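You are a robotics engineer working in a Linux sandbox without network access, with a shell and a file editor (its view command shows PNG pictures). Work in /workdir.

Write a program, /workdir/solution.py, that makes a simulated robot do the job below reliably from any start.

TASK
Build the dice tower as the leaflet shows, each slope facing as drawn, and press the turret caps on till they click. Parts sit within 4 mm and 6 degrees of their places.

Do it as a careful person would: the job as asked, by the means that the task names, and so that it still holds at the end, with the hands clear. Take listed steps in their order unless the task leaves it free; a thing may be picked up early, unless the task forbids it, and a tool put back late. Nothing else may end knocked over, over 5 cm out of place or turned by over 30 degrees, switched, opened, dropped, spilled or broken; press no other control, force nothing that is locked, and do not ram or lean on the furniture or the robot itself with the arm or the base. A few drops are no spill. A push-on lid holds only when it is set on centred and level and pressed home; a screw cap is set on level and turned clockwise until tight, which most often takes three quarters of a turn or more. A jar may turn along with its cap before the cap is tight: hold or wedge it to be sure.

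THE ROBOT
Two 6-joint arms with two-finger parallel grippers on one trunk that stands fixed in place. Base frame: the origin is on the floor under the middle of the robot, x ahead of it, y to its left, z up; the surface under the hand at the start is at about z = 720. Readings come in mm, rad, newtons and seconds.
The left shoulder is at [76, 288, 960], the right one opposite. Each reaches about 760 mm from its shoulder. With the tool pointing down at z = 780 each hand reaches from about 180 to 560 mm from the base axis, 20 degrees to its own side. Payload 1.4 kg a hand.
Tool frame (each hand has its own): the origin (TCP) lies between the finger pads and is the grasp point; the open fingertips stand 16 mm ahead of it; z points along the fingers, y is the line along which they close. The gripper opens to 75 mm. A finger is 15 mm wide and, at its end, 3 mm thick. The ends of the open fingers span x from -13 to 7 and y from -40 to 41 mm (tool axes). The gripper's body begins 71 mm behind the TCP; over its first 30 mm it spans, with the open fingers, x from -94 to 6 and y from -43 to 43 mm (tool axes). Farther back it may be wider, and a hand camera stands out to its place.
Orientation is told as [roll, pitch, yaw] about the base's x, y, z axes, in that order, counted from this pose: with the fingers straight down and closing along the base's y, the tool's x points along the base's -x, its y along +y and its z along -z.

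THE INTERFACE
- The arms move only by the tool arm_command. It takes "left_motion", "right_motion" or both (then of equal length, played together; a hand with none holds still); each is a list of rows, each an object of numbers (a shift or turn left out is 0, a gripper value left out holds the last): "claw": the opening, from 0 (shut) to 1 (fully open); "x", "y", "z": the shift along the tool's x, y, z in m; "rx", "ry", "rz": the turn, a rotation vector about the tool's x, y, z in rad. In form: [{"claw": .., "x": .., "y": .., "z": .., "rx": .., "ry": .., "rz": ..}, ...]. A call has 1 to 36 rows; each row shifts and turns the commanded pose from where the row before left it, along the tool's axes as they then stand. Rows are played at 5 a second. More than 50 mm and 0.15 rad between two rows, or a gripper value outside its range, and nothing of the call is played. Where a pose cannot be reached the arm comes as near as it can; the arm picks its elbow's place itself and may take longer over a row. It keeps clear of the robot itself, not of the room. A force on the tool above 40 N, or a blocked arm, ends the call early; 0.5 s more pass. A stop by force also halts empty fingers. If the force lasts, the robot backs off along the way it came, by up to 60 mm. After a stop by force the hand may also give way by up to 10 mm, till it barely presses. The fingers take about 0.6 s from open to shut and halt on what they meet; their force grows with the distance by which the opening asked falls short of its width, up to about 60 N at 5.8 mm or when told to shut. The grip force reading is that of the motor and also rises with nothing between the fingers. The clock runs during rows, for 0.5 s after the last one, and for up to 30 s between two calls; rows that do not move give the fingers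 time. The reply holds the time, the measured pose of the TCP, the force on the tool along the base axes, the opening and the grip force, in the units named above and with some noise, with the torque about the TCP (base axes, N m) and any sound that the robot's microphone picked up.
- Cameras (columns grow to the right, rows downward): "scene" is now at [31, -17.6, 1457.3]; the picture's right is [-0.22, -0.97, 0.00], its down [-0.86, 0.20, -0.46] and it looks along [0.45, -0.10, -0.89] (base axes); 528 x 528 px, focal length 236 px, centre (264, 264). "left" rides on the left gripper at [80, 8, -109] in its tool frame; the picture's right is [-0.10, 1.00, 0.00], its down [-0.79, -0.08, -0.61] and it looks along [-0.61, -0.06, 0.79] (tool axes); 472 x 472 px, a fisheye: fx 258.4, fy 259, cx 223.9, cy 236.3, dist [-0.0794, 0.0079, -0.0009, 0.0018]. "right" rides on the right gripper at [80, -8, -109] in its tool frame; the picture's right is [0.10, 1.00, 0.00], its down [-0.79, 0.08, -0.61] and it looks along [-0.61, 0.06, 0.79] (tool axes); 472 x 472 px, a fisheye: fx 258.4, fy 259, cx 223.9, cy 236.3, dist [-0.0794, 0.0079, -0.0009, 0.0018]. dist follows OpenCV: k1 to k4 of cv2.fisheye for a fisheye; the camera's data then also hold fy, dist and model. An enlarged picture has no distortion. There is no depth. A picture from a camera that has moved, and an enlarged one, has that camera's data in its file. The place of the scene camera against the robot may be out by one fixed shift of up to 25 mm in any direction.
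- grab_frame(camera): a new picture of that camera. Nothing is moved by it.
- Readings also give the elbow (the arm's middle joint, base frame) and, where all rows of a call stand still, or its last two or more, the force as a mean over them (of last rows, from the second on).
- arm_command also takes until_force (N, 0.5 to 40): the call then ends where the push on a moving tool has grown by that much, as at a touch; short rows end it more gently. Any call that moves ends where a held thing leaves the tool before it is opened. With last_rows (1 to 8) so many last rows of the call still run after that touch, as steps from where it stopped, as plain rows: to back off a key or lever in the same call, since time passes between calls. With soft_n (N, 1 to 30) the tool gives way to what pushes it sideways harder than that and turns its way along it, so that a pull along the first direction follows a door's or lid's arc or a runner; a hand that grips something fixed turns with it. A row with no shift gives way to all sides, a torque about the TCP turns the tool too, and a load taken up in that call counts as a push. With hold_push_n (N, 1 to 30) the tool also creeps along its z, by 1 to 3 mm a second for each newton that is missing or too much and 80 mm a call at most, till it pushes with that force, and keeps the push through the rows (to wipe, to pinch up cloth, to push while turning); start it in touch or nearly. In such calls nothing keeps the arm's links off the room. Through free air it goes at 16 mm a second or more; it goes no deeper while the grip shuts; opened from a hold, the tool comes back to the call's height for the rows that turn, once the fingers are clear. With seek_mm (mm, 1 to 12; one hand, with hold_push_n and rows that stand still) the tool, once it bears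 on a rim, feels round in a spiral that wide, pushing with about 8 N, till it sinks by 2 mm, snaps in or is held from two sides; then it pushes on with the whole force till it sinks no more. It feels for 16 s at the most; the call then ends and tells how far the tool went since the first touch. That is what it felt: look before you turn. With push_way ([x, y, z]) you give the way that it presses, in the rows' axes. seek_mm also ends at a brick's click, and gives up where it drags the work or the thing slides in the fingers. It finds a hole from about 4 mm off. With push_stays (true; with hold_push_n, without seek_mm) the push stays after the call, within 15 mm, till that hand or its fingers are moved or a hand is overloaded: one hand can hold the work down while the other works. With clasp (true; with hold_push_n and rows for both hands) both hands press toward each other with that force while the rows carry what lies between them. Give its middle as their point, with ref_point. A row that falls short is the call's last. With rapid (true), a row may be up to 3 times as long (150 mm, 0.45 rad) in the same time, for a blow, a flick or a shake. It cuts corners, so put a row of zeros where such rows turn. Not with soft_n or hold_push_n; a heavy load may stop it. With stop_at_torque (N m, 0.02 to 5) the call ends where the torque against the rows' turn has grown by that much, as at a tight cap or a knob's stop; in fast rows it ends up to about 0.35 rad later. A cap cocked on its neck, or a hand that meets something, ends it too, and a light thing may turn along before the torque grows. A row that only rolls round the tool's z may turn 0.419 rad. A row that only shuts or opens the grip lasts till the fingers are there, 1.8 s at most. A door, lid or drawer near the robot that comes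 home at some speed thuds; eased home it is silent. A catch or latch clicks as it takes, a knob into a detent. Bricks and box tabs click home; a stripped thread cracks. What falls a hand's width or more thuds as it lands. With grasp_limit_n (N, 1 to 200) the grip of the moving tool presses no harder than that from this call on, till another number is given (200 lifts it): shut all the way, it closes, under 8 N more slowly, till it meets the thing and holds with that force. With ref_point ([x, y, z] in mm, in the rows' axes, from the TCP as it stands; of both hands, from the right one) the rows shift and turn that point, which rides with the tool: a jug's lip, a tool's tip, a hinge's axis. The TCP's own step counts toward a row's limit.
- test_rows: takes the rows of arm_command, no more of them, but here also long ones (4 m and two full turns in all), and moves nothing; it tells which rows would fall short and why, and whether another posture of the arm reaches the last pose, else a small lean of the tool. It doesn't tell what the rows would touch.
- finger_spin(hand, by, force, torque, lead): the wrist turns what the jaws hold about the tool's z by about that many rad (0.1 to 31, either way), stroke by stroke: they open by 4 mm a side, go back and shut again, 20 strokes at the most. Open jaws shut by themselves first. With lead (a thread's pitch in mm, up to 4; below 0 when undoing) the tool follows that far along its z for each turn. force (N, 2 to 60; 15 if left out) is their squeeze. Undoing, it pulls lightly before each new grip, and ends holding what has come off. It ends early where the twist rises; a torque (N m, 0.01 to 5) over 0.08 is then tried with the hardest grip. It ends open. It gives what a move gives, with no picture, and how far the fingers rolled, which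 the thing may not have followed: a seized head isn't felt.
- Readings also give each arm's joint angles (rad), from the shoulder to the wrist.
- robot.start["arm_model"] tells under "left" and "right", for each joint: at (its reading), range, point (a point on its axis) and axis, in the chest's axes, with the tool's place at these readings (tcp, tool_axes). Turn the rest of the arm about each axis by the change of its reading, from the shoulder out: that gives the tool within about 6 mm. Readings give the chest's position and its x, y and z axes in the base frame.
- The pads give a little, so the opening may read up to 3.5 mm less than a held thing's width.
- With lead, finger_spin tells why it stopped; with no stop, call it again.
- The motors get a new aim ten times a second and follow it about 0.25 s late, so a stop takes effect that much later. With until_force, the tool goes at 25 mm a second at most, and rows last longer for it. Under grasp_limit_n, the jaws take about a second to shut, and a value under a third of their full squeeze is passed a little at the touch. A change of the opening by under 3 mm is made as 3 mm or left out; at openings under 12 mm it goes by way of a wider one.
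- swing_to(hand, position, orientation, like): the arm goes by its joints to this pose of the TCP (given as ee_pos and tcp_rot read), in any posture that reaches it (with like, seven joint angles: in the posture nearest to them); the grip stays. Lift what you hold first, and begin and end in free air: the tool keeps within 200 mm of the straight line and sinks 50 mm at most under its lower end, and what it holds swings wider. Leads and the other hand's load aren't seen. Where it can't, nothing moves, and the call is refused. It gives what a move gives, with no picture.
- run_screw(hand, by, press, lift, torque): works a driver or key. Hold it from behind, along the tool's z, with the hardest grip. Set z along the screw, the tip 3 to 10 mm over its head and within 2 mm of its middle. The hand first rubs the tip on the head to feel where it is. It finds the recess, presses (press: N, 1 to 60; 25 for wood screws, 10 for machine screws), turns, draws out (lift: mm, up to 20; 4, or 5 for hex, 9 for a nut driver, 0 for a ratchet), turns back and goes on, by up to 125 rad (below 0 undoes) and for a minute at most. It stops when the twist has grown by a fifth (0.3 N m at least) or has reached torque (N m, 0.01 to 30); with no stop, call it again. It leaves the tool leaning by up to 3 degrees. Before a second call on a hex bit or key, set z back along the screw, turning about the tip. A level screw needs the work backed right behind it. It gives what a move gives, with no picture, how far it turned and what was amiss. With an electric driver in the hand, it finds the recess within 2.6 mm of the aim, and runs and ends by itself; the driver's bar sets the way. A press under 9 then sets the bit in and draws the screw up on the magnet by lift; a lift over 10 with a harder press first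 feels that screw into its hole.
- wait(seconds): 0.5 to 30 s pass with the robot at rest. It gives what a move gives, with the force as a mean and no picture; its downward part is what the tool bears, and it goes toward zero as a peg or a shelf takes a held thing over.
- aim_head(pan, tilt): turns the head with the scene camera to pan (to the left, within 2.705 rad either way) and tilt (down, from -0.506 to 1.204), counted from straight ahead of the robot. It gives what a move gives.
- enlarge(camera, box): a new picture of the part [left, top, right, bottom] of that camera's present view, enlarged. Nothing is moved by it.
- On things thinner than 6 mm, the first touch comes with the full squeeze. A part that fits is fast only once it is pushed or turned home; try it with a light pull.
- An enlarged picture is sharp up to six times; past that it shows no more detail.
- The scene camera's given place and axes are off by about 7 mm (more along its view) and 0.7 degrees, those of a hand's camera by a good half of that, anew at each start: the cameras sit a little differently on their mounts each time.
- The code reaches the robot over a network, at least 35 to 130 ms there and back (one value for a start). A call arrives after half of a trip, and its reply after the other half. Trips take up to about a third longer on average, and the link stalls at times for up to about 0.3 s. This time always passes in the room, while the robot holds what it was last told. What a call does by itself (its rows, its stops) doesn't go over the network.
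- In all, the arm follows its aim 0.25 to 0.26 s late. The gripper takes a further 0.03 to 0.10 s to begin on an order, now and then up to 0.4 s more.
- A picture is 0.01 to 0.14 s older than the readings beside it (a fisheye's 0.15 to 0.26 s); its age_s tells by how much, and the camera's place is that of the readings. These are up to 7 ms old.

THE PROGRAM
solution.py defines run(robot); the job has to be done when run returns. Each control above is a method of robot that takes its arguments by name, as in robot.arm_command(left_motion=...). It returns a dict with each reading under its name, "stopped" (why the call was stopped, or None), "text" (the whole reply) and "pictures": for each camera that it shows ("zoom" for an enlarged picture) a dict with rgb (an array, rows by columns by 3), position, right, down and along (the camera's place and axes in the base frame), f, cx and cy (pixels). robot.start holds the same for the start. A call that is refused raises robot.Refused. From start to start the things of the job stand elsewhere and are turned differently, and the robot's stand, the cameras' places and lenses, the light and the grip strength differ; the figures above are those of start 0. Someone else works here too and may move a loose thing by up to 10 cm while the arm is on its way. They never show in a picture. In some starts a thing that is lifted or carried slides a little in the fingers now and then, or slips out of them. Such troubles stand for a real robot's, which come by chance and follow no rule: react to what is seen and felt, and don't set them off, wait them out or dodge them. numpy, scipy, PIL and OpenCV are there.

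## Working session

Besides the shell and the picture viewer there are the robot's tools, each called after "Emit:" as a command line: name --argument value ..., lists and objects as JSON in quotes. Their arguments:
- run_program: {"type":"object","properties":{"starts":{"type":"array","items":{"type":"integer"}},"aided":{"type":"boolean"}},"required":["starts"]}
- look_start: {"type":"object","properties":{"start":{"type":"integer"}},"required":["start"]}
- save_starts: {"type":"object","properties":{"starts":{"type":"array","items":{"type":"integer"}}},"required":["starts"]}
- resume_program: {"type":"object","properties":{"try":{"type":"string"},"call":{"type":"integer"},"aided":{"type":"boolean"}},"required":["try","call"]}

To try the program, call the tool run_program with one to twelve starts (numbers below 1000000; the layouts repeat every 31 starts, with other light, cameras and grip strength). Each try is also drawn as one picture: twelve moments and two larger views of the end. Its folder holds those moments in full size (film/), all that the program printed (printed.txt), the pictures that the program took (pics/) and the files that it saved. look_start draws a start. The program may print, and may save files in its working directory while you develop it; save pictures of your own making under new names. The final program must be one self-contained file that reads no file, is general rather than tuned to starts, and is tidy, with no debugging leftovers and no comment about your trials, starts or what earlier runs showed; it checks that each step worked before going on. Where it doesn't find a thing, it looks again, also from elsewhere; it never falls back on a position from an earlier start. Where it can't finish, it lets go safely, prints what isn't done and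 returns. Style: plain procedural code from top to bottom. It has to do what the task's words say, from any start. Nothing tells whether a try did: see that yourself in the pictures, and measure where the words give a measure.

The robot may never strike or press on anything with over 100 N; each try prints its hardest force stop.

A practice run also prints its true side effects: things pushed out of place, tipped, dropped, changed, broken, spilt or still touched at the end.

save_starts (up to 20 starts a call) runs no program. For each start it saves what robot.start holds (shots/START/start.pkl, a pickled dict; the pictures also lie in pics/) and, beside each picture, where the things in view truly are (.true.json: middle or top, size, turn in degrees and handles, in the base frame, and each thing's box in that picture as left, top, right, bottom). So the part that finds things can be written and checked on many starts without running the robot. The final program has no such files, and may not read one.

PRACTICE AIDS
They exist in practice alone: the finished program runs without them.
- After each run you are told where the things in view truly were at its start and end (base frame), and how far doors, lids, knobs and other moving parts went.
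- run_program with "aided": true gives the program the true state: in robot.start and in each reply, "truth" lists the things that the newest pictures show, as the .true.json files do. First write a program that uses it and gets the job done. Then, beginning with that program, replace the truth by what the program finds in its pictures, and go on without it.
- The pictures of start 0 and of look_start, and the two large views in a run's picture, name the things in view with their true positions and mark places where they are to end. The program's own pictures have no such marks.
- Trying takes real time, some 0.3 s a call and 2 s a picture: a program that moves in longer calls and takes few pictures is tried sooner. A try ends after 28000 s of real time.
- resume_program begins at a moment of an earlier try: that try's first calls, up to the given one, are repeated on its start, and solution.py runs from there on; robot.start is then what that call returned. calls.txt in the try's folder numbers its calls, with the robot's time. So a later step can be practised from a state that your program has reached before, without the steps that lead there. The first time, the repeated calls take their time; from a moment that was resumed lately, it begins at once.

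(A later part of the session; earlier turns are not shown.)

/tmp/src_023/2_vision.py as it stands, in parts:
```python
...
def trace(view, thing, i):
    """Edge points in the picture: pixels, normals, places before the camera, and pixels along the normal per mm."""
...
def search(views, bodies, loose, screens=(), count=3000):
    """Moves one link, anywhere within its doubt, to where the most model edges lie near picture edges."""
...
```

```bash
cd /workdir && cat src/2_vision.py src/3_find.py
```

```text
# ---------------------------------------------------------------- fitting models to pictures

def link(pose, mm=0.0, degrees=0.0):
    """A pose that a fit may change, with its doubt along and about its own axes."""
    return Record(pose=pose.copy(), doubt=np.r_[np.ones(3) * mm, np.radians(np.ones(3) * degrees)])


def hinge(pose, point, mm, degrees, axes=np.eye(4)):
    """A chain for a pose that is in doubt about a given point, along and about the axes of the room or of another pose."""
    frame = shift(*point - axes[:3, 3]) @ axes
    return [link(frame, mm, degrees), link(inverse(frame) @ pose)]


def chained(chain):
    T = np.eye(4)
    for part in chain:
        T = T @ part.pose
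    return T


def body(shape, chain):
    return Record(model=shape, chain=chain)


def camera_pose(picture):
    u, _, v = np.linalg.svd(np.array([picture["right"], picture["down"], picture["along"]]).T)
    T = shift(*picture["position"])
    T[:3, :3] = u @ v
    return T


def as_view(picture, chain):
    light = cv2.GaussianBlur(picture["rgb"].astype(np.float32) ** 1.5 / 16, (0, 0), 0.7)
    return Record(rgb=picture["rgb"], light=light, chain=chain, far=None, f=picture["f"],
                  centre=np.array([picture["cx"], picture["cy"]]) - 0.5, size=np.array(light.shape[1::-1]))


def pixels(view, points):
    """Where points, given in the camera's frame, lie in an enlarged picture."""
    return view.centre + view.f * points[..., :2] / np.maximum(points[..., 2:], 1e-3)


def hidden(solids, eyes, points):
    """Which of the points have one of the solids between them and the eye. A solid around the eye doesn't count."""
    hit = np.zeros(len(points), bool)
    reach, ray = length(eyes - points), unit(eyes - points)
    for piece in solids:
        middle = piece.points.mean(0)
        radius = length(piece.points - middle).max()
        ahead = ((middle - points) * ray).sum(1)
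        i = np.flatnonzero(~hit & (length(middle - points) ** 2 - ahead ** 2 < radius ** 2) & (ahead > -radius))
        if len(i):
            rate = ray[i] @ piece.planes[:, :3].T
            t = -(points[i] @ piece.planes[:, :3].T + piece.planes[:, 3] + 0.15) / np.where(np.abs(rate) < 1e-9, 1e-9, rate)
            enter, leave = np.where(rate <= -1e-9, t, 0).max(1), np.where(rate > -1e-9, t, 1e9).min(1)
            hit[i] = (np.maximum(enter, 0) < leave) & (leave < reach[i])
    return hit


def facing_edges(shape, eyes):
    ray = unit(eyes[..., None, :] - shape.edges)
    left, right = (ray * shape.left).sum(-1), (ray * shape.right).sum(-1)
    across = np.abs((ray * shape.along).sum(-1)) < 0.985
    return np.where(shape.smooth, left * right < 0, np.maximum(left, right) > 0.02) & across


def in_sight(view, thing, points, i, screens):
    """Those of the thing's points, numbered i, that lie in the picture with nothing in front of them."""
    pose, camera = chained(thing.chain), chained(view.chain)
    u = pixels(view, moved(inverse(camera) @ pose, points[i]))
    i = i[((u > 4) & (u < view.size - 5)).all(1)]
    for screen in screens:
        if len(i):
            into = inverse(chained(screen.chain))
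            i = i[~hidden(screen.model.solids, moved(into, camera[:3, 3]), moved(into @ pose, points[i]))]
    return i


def seen_edges(view, thing, screens):
    eye = moved(inverse(chained(thing.chain)), chained(view.chain)[:3, 3])
    return in_sight(view, thing, thing.model.edges, np.flatnonzero(facing_edges(thing.model, eye)), screens)


def trace(view, thing, i):
    """Edge points in the picture: pixels, normals, places before the camera, and pixels along the normal per mm."""
    into = inverse(chained(view.chain)) @ chained(thing.chain)
    places = moved(into, thing.model.edges[i])
    u = pixels(view, places)
    slope = np.stack([pixels(view, places + 0.01 * axis) - u for axis in np.eye(3)], -1) * 100
    way = unit(np.einsum("nij,nj->ni", slope, thing.model.along[i] @ into[:3, :3].T))
    normal = np.c_[-way[:, 1], way[:, 0]]
    return u, normal, places, np.einsum("nij,ni->nj", slope, normal)


def nearest_edge(view, u, normal, reach):
    """How many pixels along its normal each point is from a step in colour, and how strong that is."""
    offsets = np.arange(-2 * reach - 1, 2 * reach + 2) * 0.5
    strip = 0
    for aside in (-1.5, 0, 1.5):
        p = ((u + aside * normal[:, ::-1] * (1, -1))[:, None] + normal[:, None] * offsets[:, None]).astype(np.float32)
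        strip = strip + cv2.remap(view.light, p[..., 0], p[..., 1], cv2.INTER_LINEAR, borderMode=cv2.BORDER_REPLICATE)
    step = length((strip[:, 2:] - strip[:, :-2]) / (strip.mean(1, keepdims=True) + 60))
    peak = (step[:, 1:-1] >= step[:, :-2]) & (step[:, 1:-1] > step[:, 2:])
    k = np.argmax(peak * np.sqrt(np.minimum(step[:, 1:-1], 0.25)) * np.exp(-(offsets[2:-2] / reach) ** 2), axis=1)
    row = np.arange(len(u))
    a, b, c = step[row, k], step[row, k + 1], step[row, k + 2]
    return offsets[k + 2] + 0.25 * np.clip((a - c) / np.minimum(a - 2 * b + c, -1e-6), -1, 1), b * peak[row, k]


def fit(views, bodies, screens=(), reaches=(6, 4, 3, 3, 2, 2)):
    """Moves all links in doubt till model edges lie on picture edges, and notes on each body how well they do."""
    chains = [item.chain for item in [*views, *bodies]]
    links = list({id(part): part for chain in chains for part in chain if part.doubt.any()}.values())
    column = {id(part): 6 * k for k, part in enumerate(links)}
    first = [inverse(part.pose) for part in links]
    prior = np.concatenate([1 / np.maximum(part.doubt, 1e-5) ** 2 for part in links])
    for thing in bodies:
        thing.agree, thing.count = 0.0, 0
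    for number, reach in enumerate(reaches):
        if number in (0, len(reaches) // 2):
            pairs = [(view, k, seen_edges(view, thing, [*bodies, *screens])) for view in views for k, thing in enumerate(bodies)]
        found = []
        for view, k, i in pairs:
            if len(i):
                u, normal, places, gain = trace(view, bodies[k], i)
                camera = chained(view.chain)
                places, gain, rows = moved(camera, places), gain @ camera[:3, :3].T, np.zeros((len(i), len(prior)))
                for sign, chain in ((1, bodies[k].chain), (-1, view.chain)):
                    for depth, part in enumerate(chain):
                        if id(part) in column:
                            frame = chained(chain[:depth + 1])
                            local, at = gain @ frame[:3, :3], column[id(part)]
                            rows[:, at:at + 6] += sign * np.c_[local, np.cross(moved(inverse(frame), places), local)]
                found.append((rows, *nearest_edge(view, u, normal, reach), np.full(len(i), k), length(gain)))
        if not found:
            return
        rows, miss, strength, owner, scale = map(np.concatenate, zip(*found))
        used = np.concatenate([to_step(before @ part.pose) for before, part in zip(first, links)])
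        change = np.zeros(len(prior))
        for width in (0.6, 0.35, 0.25):
            weight = np.clip((strength - 0.015) / 0.08, 0, 1) / (1 + ((miss - rows @ change) / (width * reach)) ** 2) ** 2
            change = np.linalg.solve(rows.T @ (rows * weight[:, None]) + np.diag(prior), rows.T @ (weight * miss) - prior * used)
        for part in links:
            part.pose = part.pose @ from_step(change[column[id(part)]:][:6])
    good = (np.abs(miss - rows @ change) < np.maximum(0.9, 0.12 * scale)) & (strength > 0.03)
    for k, thing in enumerate(bodies):
        thing.count = (owner == k).sum()
        thing.agree = good[owner == k].sum() / max(thing.count, 1)


def edge_distances(view):
    """For each of eight directions, how far (in quarter pixels) every pixel is from an edge that runs that way."""
    if view.far is None:
        level = cv2.GaussianBlur(np.log(view.light + 20), (0, 0), 0.7)
        gx, gy = cv2.Sobel(level, cv2.CV_32F, 1, 0), cv2.Sobel(level, cv2.CV_32F, 0, 1)
        xx, xy, yy = (np.einsum("ijk,ijk->ij", a, b) for a, b in ((gx, gx), (gx, gy), (gy, gy)))
        way, size = 0.5 * np.arctan2(2 * xy, xx - yy), 125 * np.sqrt(xx + yy)
        edge = cv2.Canny((size * np.cos(way)).astype(np.int16), (size * np.sin(way)).astype(np.int16), 25, 45, L2gradient=True)
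        rows, columns = np.nonzero(edge)
        view.far = np.empty((8, *edge.shape), np.uint8)
        for k in range(8):
            alike, free = np.cos(2 * way[rows, columns] - k * np.pi / 4) > 0.8, np.ones_like(edge)
            free[rows[alike], columns[alike]] = 0
            view.far[k] = np.minimum(cv2.distanceTransform(free, cv2.DIST_L2, 3) * 4, 255)
    return view.far


def direction_number(normal):
    return np.round(np.arctan2(normal[..., 1], normal[..., 0]) * 8 / np.pi).astype(int) % 8


def edge_worth(width):
    return (1 / (1 + (np.arange(256) / 4 / width) ** 2)).astype(np.float32)


def search(views, bodies, loose, screens=(), count=3000):
    """Moves one link, anywhere within its doubt, to where the most model edges lie near picture edges."""
    dice, found = np.random.default_rng(0), []
    for (number, view), thing in product(enumerate(views), bodies):
        on_body, on_view = ([part is loose for part in item.chain] for item in (thing, view))
        i = seen_edges(view, thing, [*bodies, *screens]) if any(on_body) != any(on_view) else []
        if len(i):
            sign, chain = (1, thing.chain[:on_body.index(True) + 1]) if any(on_body) else (-1, view.chain[:on_view.index(True) + 1])
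            u, normal, places, _ = trace(view, thing, i)
            into = inverse(chained(view.chain)) @ chained(chain)
            local = moved(inverse(into), places)
            motions = [*np.eye(3), *(np.cross(axis, local) for axis in np.eye(3))]
            slope = np.stack([pixels(view, moved(into, local + sign * 1e-4 * motion)) - u for motion in motions], -1) * 1e4
            found.append((u, slope * loose.doubt, direction_number(normal), np.full(len(i), number)))
    if not found:
        return
    u, slope, direction, owner = map(np.concatenate, zip(*found))
    some = dice.permutation(len(u))[:240]
    u, slope, direction, owner = u[some], slope[some], direction[some], owner[some]

    def score(trials, width):
        total = 0
        for number, view in enumerate(views):
            i = owner == number
            p = (slope[i] @ trials.T + u[i, :, None] + 0.5).astype(np.int32).clip(0, view.size[:, None] - 1)
            total = total + edge_worth(width)[edge_distances(view)[direction[i, None], p[:, 1], p[:, 0]]].sum(0)
        return total / len(u) - 0.004 * (trials ** 2).sum(1)

    gain = np.einsum("nij,nik->jk", slope, slope) / len(u)
    trials = np.vstack([np.zeros(6), dice.normal(size=(count, 6))])
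    for width in np.geomspace(max(np.sqrt(np.trace(gain)) / 5, 2), 1.2, 6):
        best = trials[np.argsort(-score(trials, width))[:count // 30]]
        jitter = np.linalg.cholesky(np.linalg.inv(gain / (0.6 * width) ** 2 + 6 * np.eye(6)))
        trials = np.vstack([best, np.repeat(best, 14, 0) + dice.normal(size=(14 * len(best), 6)) @ jitter.T])
    loose.pose = loose.pose @ from_step(trials[score(trials, 1.2).argmax()] * loose.doubt)


# ---------------------------------------------------------------- finding things on the table

# Redness, yellowness and log brightness of each paint, and how far the first two may stray.
PAINTS = dict(brown=(0.15, 0.10, -0.6, 0.05), felt=(-0.17, 0.18, -0.8, 0.05), dowel=(0.05, 0.10, 0.5, 0.04),
              green=(-0.28, 0.29, -0.6, 0.08), pale=(0.02, 0.05, 0.3, 0.045), orange=(0.32, 0.18, -0.2, 0.06),
              wood=(0.22, 0.15, -0.6, 0.07), brick=(0.07, 0.11, 0.35, 0.045), red=(0.45, 0.06, -0.6, 0.07),
              glass=(-0.05, 0.02, 0.05, 0.05), grey=(-0.01, 0.01, -0.15, 0.035), yellow=(0.14, 0.30, -0.2, 0.06),
              blue=(-0.09, -0.24, -0.2, 0.09), table=(-0.01, 0.02, 0.0, 0.03), board=(0.09, 0.13, 0.3, 0.04),
              paper=(0.0, 0.01, 0.7, 0.03))
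PAINT_NUMBER = {name: k for k, name in enumerate(PAINTS)}
UNSEEN = ("leaflet", "mast", "trunk", "clutter")


def paint_likeness():
    """For each paint, how like it every one of 32 x 32 x 32 colours is."""
    r, g, b = (np.indices((32, 32, 32)).reshape(3, -1) * 8 + 9) / 94
    total = r + g + b
    return np.array([np.exp(-0.5 * (((r - g) / total - red) ** 2 + ((g - b) / total - yellow) ** 2) / stray ** 2
                            - 0.5 * ((np.log(total / 3) - bright) / 0.9) ** 2)
                     for red, yellow, bright, stray in PAINTS.values()], np.float32)


LIKENESS = paint_likeness()


def colour_numbers(rgb):
    levels = rgb.astype(np.uint16) >> 3
    return levels[..., 0] << 10 | levels[..., 1] << 5 | levels[..., 2]


def likeness(view, points, paints):
    """How like the given paints the picture is where it shows these points of the room."""
    u = np.round(pixels(view, moved(inverse(chained(view.chain)), points))).astype(int).clip(0, view.size - 1)
    return LIKENESS[paints, colour_numbers(view.rgb[u[..., 1], u[..., 0]])]


def paint_numbers(names):
    return np.array([PAINT_NUMBER[name] for name in names], int)


def colour_match(views, thing, screens):
    """How well the faces of a fitted body have the colours that they should, from 0 to 1; low if they hardly show."""
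    shape, pose, found = thing.model, chained(thing.chain), []
    for view in views:
        eye = moved(inverse(pose), chained(view.chain)[:3, 3])
        i = np.flatnonzero((unit(eye - shape.spots[:900]) * shape.normals[:900]).sum(1) > 0.15)
        i = in_sight(view, thing, shape.spots, i, [thing, *screens])
        found += list(likeness(view, moved(pose, shape.spots[i]), paint_numbers(shape.paints[i])))
    return np.minimum(np.array(found) * 2, 1).sum() / max(len(found), len(shape.spots[:900]) / 10)


def map_table(view):
    """Notes the outlines of the table and of the boards on it, and where the leaflet stands."""
    grid = np.stack(np.meshgrid(np.arange(170, 900, 4), np.arange(-700, 700, 4), [TABLE + 4], indexing="ij"), -1)[:, :, 0]
    u = np.round(pixels(view, moved(inverse(chained(view.chain)), grid))).astype(int).clip(0, view.size - 1)
    bright = view.rgb[u[..., 1], u[..., 0]].mean(-1)
    grey, wooden = (likeness(view, grid, PAINT_NUMBER[name]) for name in ("table", "board"))
    bright /= np.median(bright[grey > 0.3])

    def patches(mask, least):
        mask = cv2.morphologyEx(mask.astype(np.uint8), cv2.MORPH_OPEN, np.ones((3, 3), np.uint8))
        _, labels, stats, _ = cv2.connectedComponentsWithStats(mask, connectivity=4)
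        return [grid[labels == k][:, :2].astype(np.float32) for k in np.flatnonzero(stats[:, 4] > least) if k]

    world.table = cv2.convexHull(np.vstack(patches((grey > 0.1) & (bright > 0.68) & (bright < 1.4), 800)))
    world.boards = [moved(rack.pose, list(product((-40, 240), (-120, 120), [0])))[:, :2] for rack in all_of("rack")]
    if world.boards:
        wooden_top = (wooden > 0.3) & (depth_inside(world.table, grid) > 0) & (depth_inside(world.boards[0], grid) < -90)
        world.boards += [cv2.boxPoints(cv2.minAreaRect(patch)) for patch in patches(wooden_top, 800)]
    paper = patches((bright > 1.4) & (likeness(view, grid, PAINT_NUMBER["paper"]) > 0.1) & (grid[..., 0] > 560), 300)
    if paper:
        rim = cv2.convexHull(np.vstack(paper))[:, 0]
        sides = np.roll(rim, -1, 0) - rim
        k = sides[:, 1].argmin()
        pose = shift(*rim[k], TABLE) @ turn(Z, np.arctan2(sides[k, 0], -sides[k, 1]))
        local = moved(inverse(pose), np.c_[np.vstack(paper), np.zeros(sum(map(len, paper)))])
        foot = local[local[:, 0] < 30, 1]
        pose = pose @ shift(0, (foot.min() + foot.max()) / 2)
        world.things = [thing for thing in world.things if thing.kind != "leaflet"] + [new_thing("leaflet", pose)]


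def new_thing(kind, pose):
    """step and seat: the step that has built a part in, and where it sits on the base; rise: how far it has to be
    lifted to be free; racked: whether it stands in the rack; sure: whether its pose is known well enough to take it;
    home: where it was last taken from; failures: the arm's number and the tool's pose for each grasp that has led to trouble."""
    return Record(kind=kind, pose=pose, step=None, seat=None, rise=KINDS[kind].rise, racked=False, sure=True, home=pose,
                  failures=[])


def all_of(kind):
    return [thing for thing in world.things if thing.kind == kind]


def depth_inside(polygon, points):
    """How far inside a convex outline the points are; outside it is below zero."""
    sides = ConvexHull(polygon.reshape(-1, 2)).equations
    return -(points[..., :2] @ sides[:, :2].T + sides[:, 2]).max(-1)


def ground(points, inset=0):
    """The height of the table or board under the points, with the boards taken as smaller by an inset."""
    on_board = np.zeros(np.shape(points)[:-1], bool)
    for board in world.boards:
        on_board |= depth_inside(board, points) > inset
    return TABLE + BOARD * on_board


def resting(kind, rest):
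    """The pose of a part that rests in this way with its middle over the origin. A rest's height leaves a gap under it."""
    shape = KINDS[kind].model
    x, y, _ = moved(rest, shape.middle)
    return shift(-x, -y, rest[2, 3] - moved(rest, shape.corners)[:, 2].min()) @ rest


def scan(view, kind, rest, places, step, screens):
    """Tries a resting part at each place with every heading; gives the best score and pose for each place."""
    shape, camera, lying = KINDS[kind].model, chained(view.chain), resting(kind, rest)
    folds = KINDS[kind].folds if abs(rest[2, 2]) > 0.99 else 1
    count = int(np.ceil(6 * length(moved(lying, shape.corners)[:, :2]).max() / step / folds))
    poses = turn(Z, np.arange(count) * 2 * np.pi / folds / count) @ lying
    centre = places.mean(0)
    eyes = moved(inverse(shift(*centre) @ poses), camera[:3, 3])

    def template(points, facing, fewest, most):
        order = np.random.default_rng(0).permutation(len(points))
        i = order[np.argsort(~facing[:, order], axis=1, kind="stable")[:, :most]]
        room = moved(poses, points[i]) + centre
        clear = np.take_along_axis(facing, i, 1).ravel() & ~hidden(shape.solids, eyes.repeat(i.shape[1], 0), points[i].reshape(-1, 3))
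        for screen in screens:
            into = inverse(chained(screen.chain))
            clear &= ~hidden(screen.model.solids, moved(into, camera[:3, 3]), moved(into, room.reshape(-1, 3)))
        clear = clear.reshape(i.shape)
        return i, moved(inverse(camera), room).astype(np.float32), (clear / np.maximum(clear.sum(1, keepdims=True), fewest))

    def lookup(points, offsets):
        p = points[None] + offsets[:, None, None]
        scale = np.float32(view.f) / p[..., 2]
        return [(p[..., k] * scale + np.float32(view.centre[k] + 0.5)).astype(np.int32).clip(0, view.size[k] - 1) for k in (1, 0)]

    i, edges, edge_share = template(shape.edges, facing_edges(shape, eyes), 36, 110)
    way = pixels(view, edges + shape.along[i] @ np.swapaxes(poses[:, :3, :3], 1, 2) @ camera[:3, :3]) - pixels(view, edges)
    direction = direction_number(way[..., ::-1] * (-1, 1))
    facing = (unit(eyes[:, None] - shape.spots[:300]) * shape.normals[:300]).sum(-1) > 0.15
    j, spots, spot_share = template(shape.spots[:300], facing, len(shape.spots[:300]) / 9, 40)
    paints, worth = paint_numbers(shape.paints[:300])[j], edge_worth(0.45 * step * view.f / length(camera[:3, 3] - centre))
    scores = []
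    for offsets in np.array_split(((places - centre) @ camera[:3, :3]).astype(np.float32), len(places) * count // 3000 + 1):
        row, column = lookup(edges, offsets)
        lines = (worth[edge_distances(view)[direction, row, column]] * edge_share).sum(-1)
        row, column = lookup(spots, offsets)
        colours = (np.minimum(2 * LIKENESS[paints, colour_numbers(view.rgb[row, column])], 1) * spot_share).sum(-1)
        scores.append(lines * (0.15 + colours))
    scores = np.vstack(scores)
    return scores.max(1), poses[scores.argmax(1)]


def candidates(view, kind, rest, places, step, screens, most):
    """The best separate poses for a resting part among those places that show its paint nearby."""
    shape, lying = KINDS[kind].model, resting(kind, rest)
    spots = moved(spins(4) @ lying, shape.spots[shape.paints == KINDS[kind].paint][:10]).reshape(-1, 3)
    places = places[(likeness(view, places[:, None] + spots, PAINT_NUMBER[KINDS[kind].paint]) > 0.3).mean(1) > 0.2]
    cells, found = np.floor(places[:, :2] / 130), []
    for cell in np.unique(cells, axis=0):
        some = places[(cells == cell).all(1)]
        scores, poses = scan(view, kind, rest, some, step, screens)
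        found += [(scores[k], shift(*some[k]) @ poses[k], some[k]) for k in np.argsort(-scores)[:60]]
    best = []
    for score, pose, place in sorted(found, key=lambda item: -item[0]):
        if len(best) < most and all(length(place - other) > 2.2 * step for _, _, other in best):
            best.append((score, pose, place))
    return [(score, pose) for score, pose, _ in best]


def untwisted(kind, pose, before):
    """The turn of a round part about its own axis cannot be seen, so it is left as it was before."""
    return pose @ turn(Z, -to_step(inverse(before) @ pose)[5]) if KINDS[kind].folds > 4 else pose


def refine(views, kind, pose, mm, degrees, screens=(), axes=np.eye(4)):
    """Fits one part near a pose; gives the fitted pose, and how well its edges and its colours agree, from 0 to 1."""
    shape = KINDS[kind].model
    part = body(shape, hinge(pose, moved(pose, shape.middle), mm, degrees, axes))
    search(views, [part], part.chain[0], screens)
    fit(views, [part], screens, (4, 3, 2, 2))
    return untwisted(kind, chained(part.chain), pose), part.agree * min(part.count / 25, 1), colour_match(views, part, screens)


def near(kind, a, b, mm, degrees):
    """Whether two poses of a part are within so many mm and degrees, counting turns that look the same as none."""
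    middle = KINDS[kind].model.middle
    angle = min(length(to_step(inverse(a @ spin) @ b)[3:]) for spin in spins(KINDS[kind].folds))
    if KINDS[kind].folds > 4:
        angle = np.arccos(min(a[:3, 2] @ b[:3, 2], 1))
    return length(moved(a, middle) - moved(b, middle)) < mm and np.degrees(angle) < degrees


def possible(kind, pose, things, mm=8):
    """Whether a part can lie so, give or take some mm: not sunk in the ground or in one of the things, and not afloat."""
    points = moved(pose, np.vstack([KINDS[kind].model.spots[:150], KINDS[kind].model.corners]))
    height = (points[:, 2] - ground(points, 4)).min()
    gaps = np.array([box_distances(points, thing.pose, KINDS[thing.kind].model.boxes) for thing in things])
    return height > -mm and min(height, gaps.min()) < mm + 4 and (gaps[:, :150] < 1.5).mean(1).max() < 0.25 + 0.35 * (kind in PLATES)


def any_rests(kind):
    """The ways in which a fallen part may rest: level, on top of something, or leaning at any angle."""
    polars = np.arange(0.35, 3 if kind in ("crown", "cap") else 1.8, 0.35)
    leaning = [turn(Y, polar) @ spin for polar, count in zip(polars, np.round(18 * np.sin(polars)).astype(int))
               for spin in spins(count)[:count // KINDS[kind].folds + 1]]
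    return [lifted(rest, height) for rest in KINDS[kind].rests for height in (0, 12, 25)] + leaning


def box_distances(points, pose, boxes):
    local = moved(inverse(pose), points)[..., None, :]
    beyond = np.maximum(boxes[:, 0] - local, local - boxes[:, 1])
    return (length(np.maximum(beyond, 0)) + np.minimum(beyond.max(-1), 0)).min(-1)


def as_screens(things):
    return [body(KINDS[thing.kind].model, [link(thing.pose)]) for thing in things if thing.kind not in UNSEEN]


def identify(views, kind, pose, mm, degrees, screens=(), colour_share=0.6, trust=0.0):
    """Like refine, but also tries the part turned in the ways that look much the same; gives a pose and its quality.

    Another turn has to be better by trust than the given one; with a trust of 1, none is tried.
    """
    fits = [refine(views, kind, pose, mm, degrees, screens)]
    fits += [refine(views, kind, fits[0][0] @ flip, 1.5, 1.5, screens) for flip in KINDS[kind].lookalikes if trust < 1]
    for (turned, edges, _), flip in zip(fits[1:], KINDS[kind].lookalikes):
        if edges > fits[0][1]:
            fits[0] = max(fits[0], refine(views, kind, turned @ flip, 1.5, 1.5, screens), key=lambda item: item[1])
    fits = [(pose, edges * (1 - colour_share + colour_share * colours)) for pose, edges, colours in fits]
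    return max(fits, key=lambda item: item[1] + 0.06 * (item[0][2, 2] > 0.9) + trust * (item is fits[0]))


def levelled(kind, pose, most=0.22):
    """The pose turned about the part's middle so that it lies as it would at rest, or None if that takes a wider turn."""
    if KINDS[kind].folds > 4:
        ups = [np.r_[unit(pose[2, :2]) * length(rest[2, :2]), rest[2, 2]] for rest in KINDS[kind].rests]
    else:
        ups = [(rest @ spin)[2, :3] for rest in KINDS[kind].rests for spin in spins(KINDS[kind].folds)]
    up = pose[:3, :3] @ max(ups, key=lambda up: up @ pose[2, :3])
    middle, axis = moved(pose, KINDS[kind].model.middle), np.cross(up, UP)
    righting = from_step(np.r_[0, 0, 0, unit(axis) * np.arcsin(min(length(axis), 1))])
    return shift(*middle) @ righting @ shift(*-middle) @ pose if up[2] > np.cos(most) else None


def settled(kind, pose, mm=10):
    """The pose at which a part rests on the table or on a board, if one is within so many mm of the given pose."""
    level = levelled(kind, pose, min(mm / KINDS[kind].model.radius, 0.22))
    if level is None:
        return pose
    if KINDS[kind].folds > 4:
        level = level @ turn(Z, np.arctan2(level[2, 1], level[2, 0]))
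    corners = moved(level, KINDS[kind].model.corners)
    drop = corners[:, 2].min() - ground(corners.mean(0))
    return shift(0, 0, -drop) @ level if abs(drop) < mm else pose


def find_parts(view, kind, wanted, rests, known, good=0.55, unsure=2.0):
    """Looks over the whole table for so many parts of a kind, besides the things that are known."""
    unsure, degrees = (unsure, 3) if len(rests) <= len(KINDS[kind].rests) else (2 * unsure, 6)
    step = np.clip(KINDS[kind].model.radius / 14, 4, 9)
    places = np.stack(np.meshgrid(np.arange(160, 810, step), np.arange(-680, 680, step), [0.0]), -1).reshape(-1, 3)
    places[:, 2] = ground(places)
    local = moved(inverse(chained(view.chain)), places)
    pictured = (np.abs(pixels(view, local) / view.size - 0.5) < 0.5).all(1) & (local[:, 2] > 2 * KINDS[kind].model.radius)
    places = places[pictured & (depth_inside(world.table, places) > -15)]
    for leaflet in all_of("leaflet"):
        places = places[box_distances(places + UP, leaflet.pose, KINDS["leaflet"].model.boxes) > 0]
    screens, found = as_screens(known), []
    tried = [item for rest in rests for item in candidates(view, kind, rest, places, step, screens, 3 * wanted + 2)]
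    tried.sort(key=lambda item: -item[0])
    tried = [(score * 0.97 ** sum(near(kind, pose, better, 40, 181) for _, better in tried[:k]), pose)
             for k, (score, pose) in enumerate(tried[:150]) if score > 0.5 * tried[0][0]]
    fitted = [identify([view], kind, pose, (0.55 * step, 0.55 * step, unsure), degrees, screens)
              for _, pose in sorted(tried, key=lambda item: -item[0])[:4 * wanted + min(2 * len(rests), 40)]]
    for pose, quality in sorted(fitted, key=lambda item: -item[1] - 0.05 * (levelled(kind, item[0], 0.08) is not None)):
        mirage = any(thing.kind == kind and near(kind, thing.pose, pose, 12, 12) for thing in world.mirages)
        if len(found) < wanted and quality > good and not mirage and possible(kind, pose, known + found, 3 * unsure):
            found.append(new_thing(kind, pose))
    return found


def take_stock(view, rack):
    """Notes the parts that stand in the rack, and tells the panels apart by their colours."""
    for kind, place in STOCK:
        part, others = new_thing(kind, rack.pose @ place), [new_thing(k, rack.pose @ p) for k, p in STOCK if p is not place]
        if kind in PANELS:
            part.kind = max(PANELS, key=lambda panel: colour_match(
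                [view], body(KINDS[panel].model, [link(part.pose)]), as_screens(others)))
        part.racked = True
        world.things.append(part)
```

```bash
cd /workdir && cat /tmp/b.py; nproc; free -g | head -2
```

```text
import sys; sys.path.insert(0,'/workdir/tools')
from sol import *
ims=[]
_id=identify; R=[]
def identify(*a,**k):
    r=_id(*a,**k); R.append((r,a[2])); return r
import sol; sol.identify=identify
for r,n,kind,true in (('023_start2',495,'wall',(674,-246,760)),('023_start69',527,'wall',(499,-192,739)),('023_start73',519,'window',(451,-235,756))):
  s=[s for s in states(r) if s[2]=='survey' and s[0]>=n][0]; restore(r,s); n0=[s for s in states(r) if s[2]=='do_step'][0][0]
  world.robot.n=n0-6; first=overview()
  calls=[int(l.split()[0]) for l in open(f'/workdir/runs/{r}/calls.txt') if 'enlarge' in l]; world.robot.n=min(c for c in calls if c>s[0])-1
  world.things=[t for t in world.things if t.kind!=kind or t.step]
  v=changes_only(overview(),first); ims.append(v.rgb[:,:,::-1]); mont(ims,'/workdir/v/a.png',3,520)
  if len(sys.argv)>1: continue
  R.clear(); t=time.time(); f=find_parts(v,kind,1,any_rests(kind),world.things,4,6); print(r,true,len(any_rests(kind)),round(time.time()-t),[middle_of(x) for x in f])
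  for k,((p,q),p0) in sorted(enumerate(R),key=lambda x:-x[1][0][1])[:5]: print('  ',k,round(q,2),moved(p,KINDS[kind].model.middle).round(),p[:3,1],possible(kind,p,world.things,12),flush=True)
2
               total        used        free      shared  buff/cache   available
Mem:               3           0           3           0           0           3
```

```bash
cd /workdir && tools/s 023_start68 300 372 210 | grep -v "line_up\|route" | head -40; cat tools/rp.py
```

```text
 302 529.9 = look_at_part True q 0.84 [0.6 0.2 -0.8][0.1 0.0 0.2] tilt 1.1
 306 536.3 = find_in_fingers True q 0.84 grip [21.2 -0.9 135.4 0.2 -170.4 -0.5]
 306 536.3 build_in right place[375 -58 729 -12] T[374 -60 867 9] 
 308 540.7 = find_in_fingers True q 0.84 grip [19.8 -0.4 135.1 -1.0 -171.1 -0.1]
 308 540.7 post_watch right step5 
 310 550.0 hover_at right step5 15 0.35 
 313 550.0 = work 97/272 d [-0.3 0.1 1.3][-0.1 -0.7 0.2] in base [71.9 -62.2 101.2 1.0 -2.0 0.8]
 319 557.5 = work 89/367 d [-0.7 -0.1 1.6][0.1 1.0 -0.2] in base [46.6 -45.4 28.1 0.3 0.6 -0.8]
 330 570.7 = work 98/332 d [-0.1 0.1 1.3][0.0 -0.0 0.2] in base [46.6 -42.7 29.2 -0.2 -0.3 1.2]
 345 590.1 = work 95/384 d [-0.9 0.4 1.6][0.1 -0.0 0.5] in base [45.1 -41.7 29.4 0.1 0.2 0.6]
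 354 600.4 = work 89/563 d [-0.1 -0.0 1.2][0.2 0.7 -1.4] in base [45.0 -41.2 30.6 -0.1 1.0 -4.7]
 369 619.9 = work 84/451 d [-0.0 0.1 -0.4][0.0 -0.1 -0.1] in base [45.9 -41.4 30.3 -0.1 0.8 -3.1]
"""rp.py run:n ... : replays the look whose result line in trace.txt has call number n"""
from sol import *
ims=[]
for item in sys.argv[1:]:
    run,n=item.split(':'); s=[s for s in states(run) if s[0]<int(n) and s[2].startswith(('look','find_in'))][-1]; args=restore(run,s); LAST.all=[]
    try: r=globals()[s[2]](*args)
    except Trouble as e: r=e
    print(item,s[2],r if not isinstance(r,tuple) else r[1],[' '.join('%.0f/%d'%(b.agree*100,b.count) for b in f[1]) for f in LAST.all]); ims+=overlays(max(LAST.all,key=lambda f:f[1][-1].agree))
mont(ims,'/workdir/v/a.png',3 if len(ims)!=4 else 2,520)
```

```bash
cd /workdir/tools && python3 rp.py 023_start68:319 023_start68:345
```

```text
023_start68:319 look_at_work 0.8970189701897019 ['86/942 86/864 89/992 90/688 90/441 90/438 90/369']
023_start68:345 look_at_work 0.9397905759162304 ['87/1032 85/821 87/990 90/683 87/431 90/435 94/382']
```

View /workdir/v/a.png

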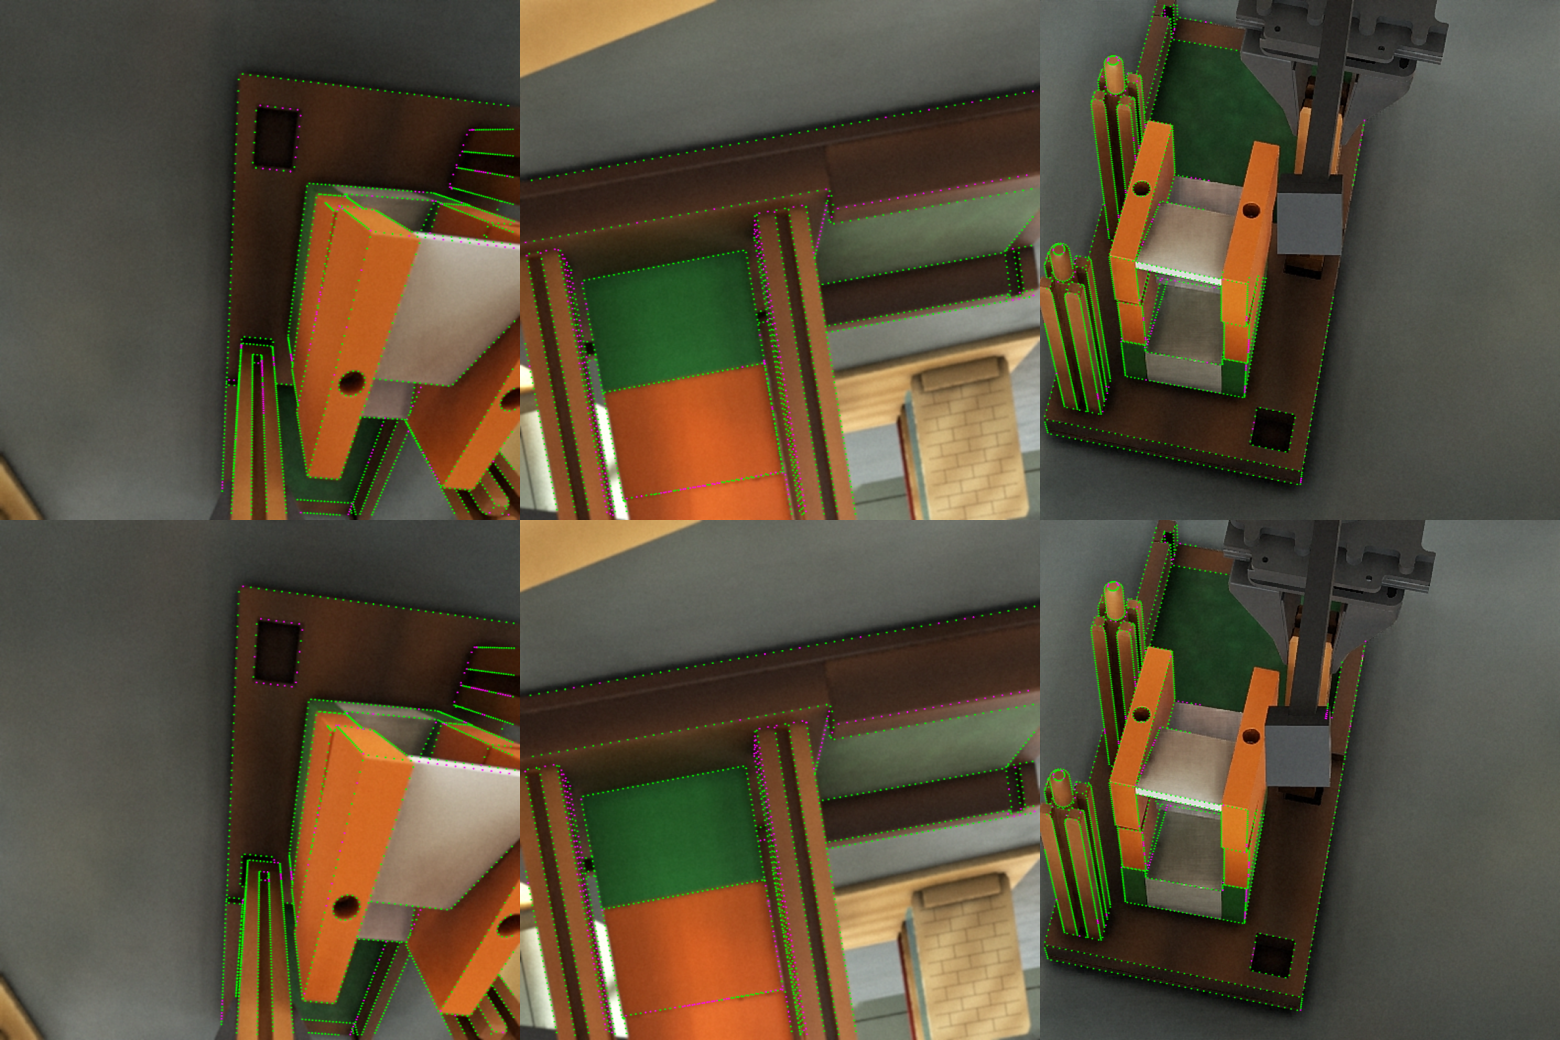

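```bash
cd /workdir && python3 - <<'E'
import glob,re,collections
H=collections.defaultdict(list)
for f in sorted(glob.glob('runs/02[123]_*/trace.txt')):
    cur=None; j=0
    for l in open(f):
        m=re.search(r' lower_to \w+ step(\d+) (\d+)',l)
        if m: cur=(int(m[1]),int(m[2])); j=0
        if '= jiggle' in l: j+=1
        m=re.search(r'= lower_to (\w+) h (-?[\d.]+)',l)
        if m and cur and cur[1]==0:
            k='slope' if cur[0]<3 else 'post' if cur[0]<7 else 'panel' if cur[0]<11 else 'crown' if cur[0]==11 else 'fence'
            H[k].append((float(m[2]),j,m[1],f.split('/')[1],cur[0],l.split()[0]))
import numpy as np
for k,v in H.items():
    h=np.array([x[0] for x in v]); print(k,len(v),np.percentile(h,[0,5,50,95,100]).round(1),[x for x in v if x[0]>2.2 or x[1]>1])
E
```

```text
slope 102 [-1.  -0.6  0.2  2.2  3.2] [(1.1, 2, 'True', '021_start0', 0, '160'), (2.2, 4, 'False', '021_start12', 0, '191'), (2.3, 4, 'False', '021_start12', 0, '213'), (1.7, 4, 'True', '021_start12', 0, '257'), (1.5, 2, 'True', '021_start2', 0, '164'), (3.2, 1, 'True', '022_start44', 0, '158'), (2.3, 2, 'True', '022_start50', 0, '130'), (2.8, 1, 'True', '023_start50', 0, '123'), (2.9, 2, 'True', '023_start67', 0, '135')]
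post 129 [-0.5  0.3  1.4  1.9 10.6] [(-0.5, 3, 'True', '021_start11', 5, '385'), (9.2, 4, 'False', '022_start12', 4, '425'), (10.6, 4, 'False', '022_start2', 5, '399')]
panel 121 [ -0.7  -0.2   0.3   5.9 128.6] [(1.5, 4, 'True', '021_start11', 10, '647'), (6.7, 4, 'False', '021_start18', 10, '730'), (3.8, 4, 'False', '021_start2', 7, '580'), (2.8, 4, 'False', '021_start2', 7, '620'), (2.8, 4, 'False', '021_start2', 7, '692'), (128.6, 4, 'False', '021_start2', 7, '875'), (7.5, 4, 'False', '021_start3', 10, '670'), (2.3, 4, 'False', '021_start3', 10, '719'), (7.0, 4, 'False', '021_start3', 10, '757'), (2.6, 4, 'False', '021_start4', 10, '685'), (3.0, 1, 'True', '022_start10', 10, '769'), (4.3, 4, 'True', '022_start17', 7, '536'), (6.8, 4, 'False', '022_start2', 10, '2039'), (6.4, 4, 'True', '022_start2', 10, '2091'), (2.9, 1, 'True', '022_start32', 10, '675'), (2.8, 2, 'True', '022_start37', 10, '601'), (5.3, 4, 'True', '022_start45', 8, '599'), (5.9, 4, 'True', '023_start67', 8, '569'), (3.9, 4, 'True', '023_start67', 9, '639')]
crown 24 [-0.3  0.4  1.   1.6  1.7] []
fence 21 [ 0.   0.1  0.5  1.4 11.1] [(11.1, 4, 'False', '021_start11', 16, '1445')]
```

```bash
cd /workdir && python3 - <<'E'
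import glob,re,collections
import numpy as np
v=[]
for f in sorted(glob.glob('runs/02[23]_*/trace.txt')):
    for l in open(f):
        if '= look_at_work' in l:
            a=[(int(x),int(y)) for x,y in re.findall(r'(\d+)/(\d+)',l)][1:-1]
            a=[x for x in a if x[1]>200]
            if a: v.append((min(a),f.split('/')[1],l.split()[0]))
print(len(v),np.percentile([x[0][0] for x in v],[0,1,2,5,10,50]))
print(sorted(v)[:40])
E
tools/s 023_start67 560 600 250 | grep -v "line_up\|route" | head -30
```

```text
1531 [28.  64.3 70.  73.  76.  83. ]
[((28, 381), '023_start50', '721'), ((35, 728), '023_start67', '650'), ((36, 590), '022_start17', '547'), ((36, 759), '023_start67', '646'), ((36, 1206), '022_start2', '2102'), ((37, 612), '022_start2', '2098'), ((38, 1099), '023_start67', '611'), ((39, 1216), '023_start67', '580'), ((39, 1368), '023_start67', '576'), ((40, 952), '023_start67', '625'), ((41, 985), '023_start67', '620'), ((42, 247), '023_start67', '615'), ((48, 239), '023_start70', '900'), ((54, 972), '022_start17', '543'), ((61, 354), '022_start17', '516'), ((64, 718), '022_start2', '2019'), ((65, 251), '022_start37', '903'), ((65, 634), '023_start70', '656'), ((66, 215), '022_start44', '1075'), ((66, 275), '023_start70', '511'), ((67, 236), '022_start37', '496'), ((68, 385), '022_start2', '183'), ((68, 466), '022_start44', '654'), ((69, 206), '022_start44', '1084'), ((69, 206), '023_start70', '585'), ((69, 212), '023_start50', '830'), ((69, 279), '022_start37', '912'), ((69, 318), '022_start17', '523'), ((69, 724), '022_start44', '675'), ((70, 206), '023_start50', '508'), ((70, 207), '023_start50', '806'), ((70, 211), '023_start50', '810'), ((70, 212), '023_start50', '819'), ((70, 234), '022_start37', '565'), ((70, 315), '022_start17', '702'), ((70, 319), '022_start17',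 '685'), ((70, 369), '023_start2', '180'), ((70, 651), '022_start2', '2009'), ((71, 230), '022_start37', '560'), ((71, 263), '022_start37', '925')]
 563 987.0 = jiggle 3 1.9 h 9.6 -> 9.2 top 9.6 off [3.6 0.1]
 565 992.6 = jiggle 5 2.4 h 8.9 -> 8.2 top 8.7 off [4.6 0.3]
 567 998.3 = jiggle 7 2.9 h 8.3 -> 7.3 top 7.6 off [4.6 0.1]
 569 1004.2 = jiggle 9 3.4 h 7.7 -> 5.9 top 6.2 off [4.0 -0.0]
 569 1004.2 = lower_to True h 5.9
 570 1005.8 = push_on [0.0 0.0 -6.0] z 881.8 F[-0.9 -0.5 5.2] h 6.2
 570 1005.8 let_go right 80 
 573 1011.4 check_seat right wall@[317 -54 749 78 1] step8 
 576 1011.4 = work 92/460 d [0.6 -4.2 1.5][-2.5 -0.1 -0.2] in base [-43.9 2.1 30.2 -1.8 1.2 90.4]
 576 1011.4 = note_if_seated False 54/357
 580 1019.1 = work 81/540 d [-2.2 -1.4 0.3][-0.1 0.5 0.1] in base [-44.6 2.6 31.3 -1.4 1.3 90.4]
 580 1019.1 = note_if_seated False 46/339
 580 1019.1 RAISE check_seat Trouble('the wall does not sit right') 
 581 1022.0 survey 
 589 1032.9 = search_table window@[518 -298 728 -1 0] wall@[315 -59 750 78 2] gate@[515 -408 728 -1 0] fence@[403 -281 728 89 0] crown@[548 291 728 82 0] cap@[735 343 731 -79 90] cap@[635 193 730 147 89] cap@[274 80 731 166 89] cap@[412 358 739 147 8
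 589 1032.9 do_step 8
 589 1032.9 look_closely wall@[315 -59 750 78 2] 
 592 1044.1 RAISE do_step Replan() 
 592 1044.1 do_step 8
 592 1044.1 = note_if_seated True 75/289
 592 1044.1 do_step 9
 592 1044.1 = plan_hop right grasp[0 0 118 4] T[515 -298 854 20] place[351 -113 741 -13] T[348 -113 866 20] q[0.00 0.63 1.51 0.66 0.01 0.03][0.61 0.25 1.99 0.65 0.26 0.80]
 592 1044.1 take right window@[518 -298 728 -1 0] grasp[0 0 118 4] T[515 -298 854 20] 
 595 1058.5 = look_at_part True q 0.75 [2.1 -2.5 -3.3][-0.4 0.2 0.3] tilt 0.5
 598 1062.7 = look_at_part True q 0.81 [1.5 0.6 1.2][-0.1 -0.5 -0.0] tilt 0.6
```

```bash
cd /workdir && (tools/s 023_start67 545 562 170; echo; tools/s 022_start17 514 548 170; echo; tools/s 022_start2 2010 2040 170;  echo; tools/s 022_start45 575 606 170 ) | grep -v "route" | cut -c1-150
```

```text
 545 957.7 = work 96/589 d [-0.0 0.1 0.1][-0.1 -0.0 0.2] in base [-44.7 0.2 182.2 -0.0 -0.6 90.3]
 546 960.8 = enter True h 150.3
 546 960.8 lower_to right step8 143 
 547 962.5 = lower_to True h 145.0
 547 962.5 hover_at right step8 135 0.60 
 550 962.5 = work 95/566 d [-0.1 0.0 0.2][0.1 0.0 -0.0] in base [-43.8 1.5 168.2 0.0 -0.7 90.3]
 553 968.7 = line_up 0.52 in 3
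 556 968.7 = work 93/571 d [0.0 -0.0 -0.0][-0.0 0.0 0.0] in base [-44.0 0.7 162.4 -0.3 0.3 90.6]
 557 971.7 = enter True h 128.8
 557 971.7 lower_to right step8 0 

 516 975.0 = work 87/289 d [0.2 -0.4 0.1][-0.1 -0.2 -0.3] in base [1.8 44.4 161.0 0.6 -0.5 -0.1]
 520 983.1 = line_up 0.49 in 4
 523 983.1 = work 87/283 d [0.0 0.6 -0.2][0.1 0.2 0.8] in base [0.1 45.6 160.3 0.8 0.1 0.8]
 524 986.8 = enter True h 131.3
 524 986.8 lower_to right step7 0 
 530 1002.4 = jiggle 3 1.9 h 9.5 -> 9.1 top 9.2 off [-2.2 0.5]
 532 1008.2 = jiggle 5 2.4 h 9.0 -> 7.6 top 7.9 off [-1.1 0.7]
 534 1014.0 = jiggle 7 2.9 h 8.4 -> 6.2 top 6.5 off [-1.8 0.6]
 536 1020.0 = jiggle 9 3.4 h 7.6 -> 4.3 top 4.7 off [-1.5 0.2]
 536 1020.0 = lower_to True h 4.3
 537 1021.6 = push_on [0.0 0.0 -6.0] z 881.9 F[1.5 1.5 4.2] h 5.6
 537 1021.6 let_go right 80 
 540 1027.4 check_seat right wall@[439 -8 750 -21 1] step7 
 543 1027.4 = work 68/99 d [4.9 4.5 -2.0][1.5 -2.8 -0.6] in base [3.8 50.4 26.7 2.6 -2.9 -0.6]
 543 1027.4 = note_if_seated False 53/97
 547 1033.7 = work 87/113 d [3.6 2.7 0.4][3.7 -0.0 -7.0] in base [7.2 54.2 27.6 5.8 -1.8 -7.9]
 547 1033.7 = note_if_seated False 28/131
 547 1033.7 RAISE check_seat Trouble('the wall does not sit right') 
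 548 1037.1 survey 

2016 3319.0 = line_up 0.74 in 7
2019 3319.0 = work 74/389 d [-1.7 0.9 0.1][0.2 0.0 2.4] in base [44.4 1.5 163.5 0.4 -0.1 92.0]
2022 3324.8 = line_up 0.72 in 3
2025 3324.8 = work 75/392 d [-0.1 -0.2 -0.1][-0.1 -0.0 0.1] in base [46.6 0.5 162.6 0.0 0.6 90.4]
2026 3328.1 = enter True h 130.4
2026 3328.1 lower_to right step10 0 
2033 3345.2 = jiggle 3 1.9 h 10.4 -> 9.8 top 9.8 off [-2.2 -0.7]
2035 3351.0 = jiggle 5 2.4 h 10.0 -> 9.0 top 9.0 off [-2.5 -0.8]
2037 3357.0 = jiggle 7 2.9 h 9.5 -> 7.9 top 7.9 off [-2.4 -0.5]
2039 3363.0 = jiggle 9 3.4 h 8.5 -> 6.8 top 6.9 off [-2.2 -0.1]
2039 3363.0 = lower_to False h 6.8
2040 3368.7 hover_at right step10 156 1.30 

 577 1105.8 = work 93/687 d [0.0 -0.2 0.1][-0.0 0.0 0.0] in base [-42.8 2.9 165.4 0.0 -0.5 89.7]
 583 1117.7 = line_up 0.85 in 6
 586 1117.7 = work 93/695 d [0.0 0.1 -0.1][-0.0 -0.0 -0.0] in base [-43.7 1.8 161.7 0.0 0.3 89.2]
 587 1122.2 = enter True h 129.5
 587 1122.2 lower_to right step8 0 
 593 1137.8 = jiggle 3 1.9 h 9.0 -> 8.8 top 9.0 off [0.2 1.6]
 595 1143.6 = jiggle 5 2.4 h 8.4 -> 7.7 top 7.9 off [-0.1 1.8]
 597 1149.3 = jiggle 7 2.9 h 7.8 -> 6.8 top 6.9 off [0.2 2.9]
 599 1155.2 = jiggle 9 3.4 h 7.3 -> 5.3 top 5.4 off [0.1 2.6]
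 599 1155.2 = lower_to True h 5.3
 600 1156.8 = push_on [0.0 0.0 -6.0] z 880.9 F[-0.3 0.5 3.1] h 6.1
 600 1156.8 let_go right 80 
 603 1162.5 check_seat right wall@[334 -72 750 78 1] step8 
 606 1162.5 = work 95/367 d [1.5 -0.4 -5.4][-0.4 -0.1 -0.2] in base [-44.7 1.8 23.6 -0.3 0.1 89.7]
 606 1162.5 = note_if_seated True 94/422
 606 1162.5 do_step 9
 606 1162.5 = plan_hop right grasp[0 0 118 4] T[524 -371 854 20] place[369 -128 743 -12] T[366 -129 868 20] q[-0.15 0.68 1.41 0.70 0.03 0.08][0.53 0.2
```

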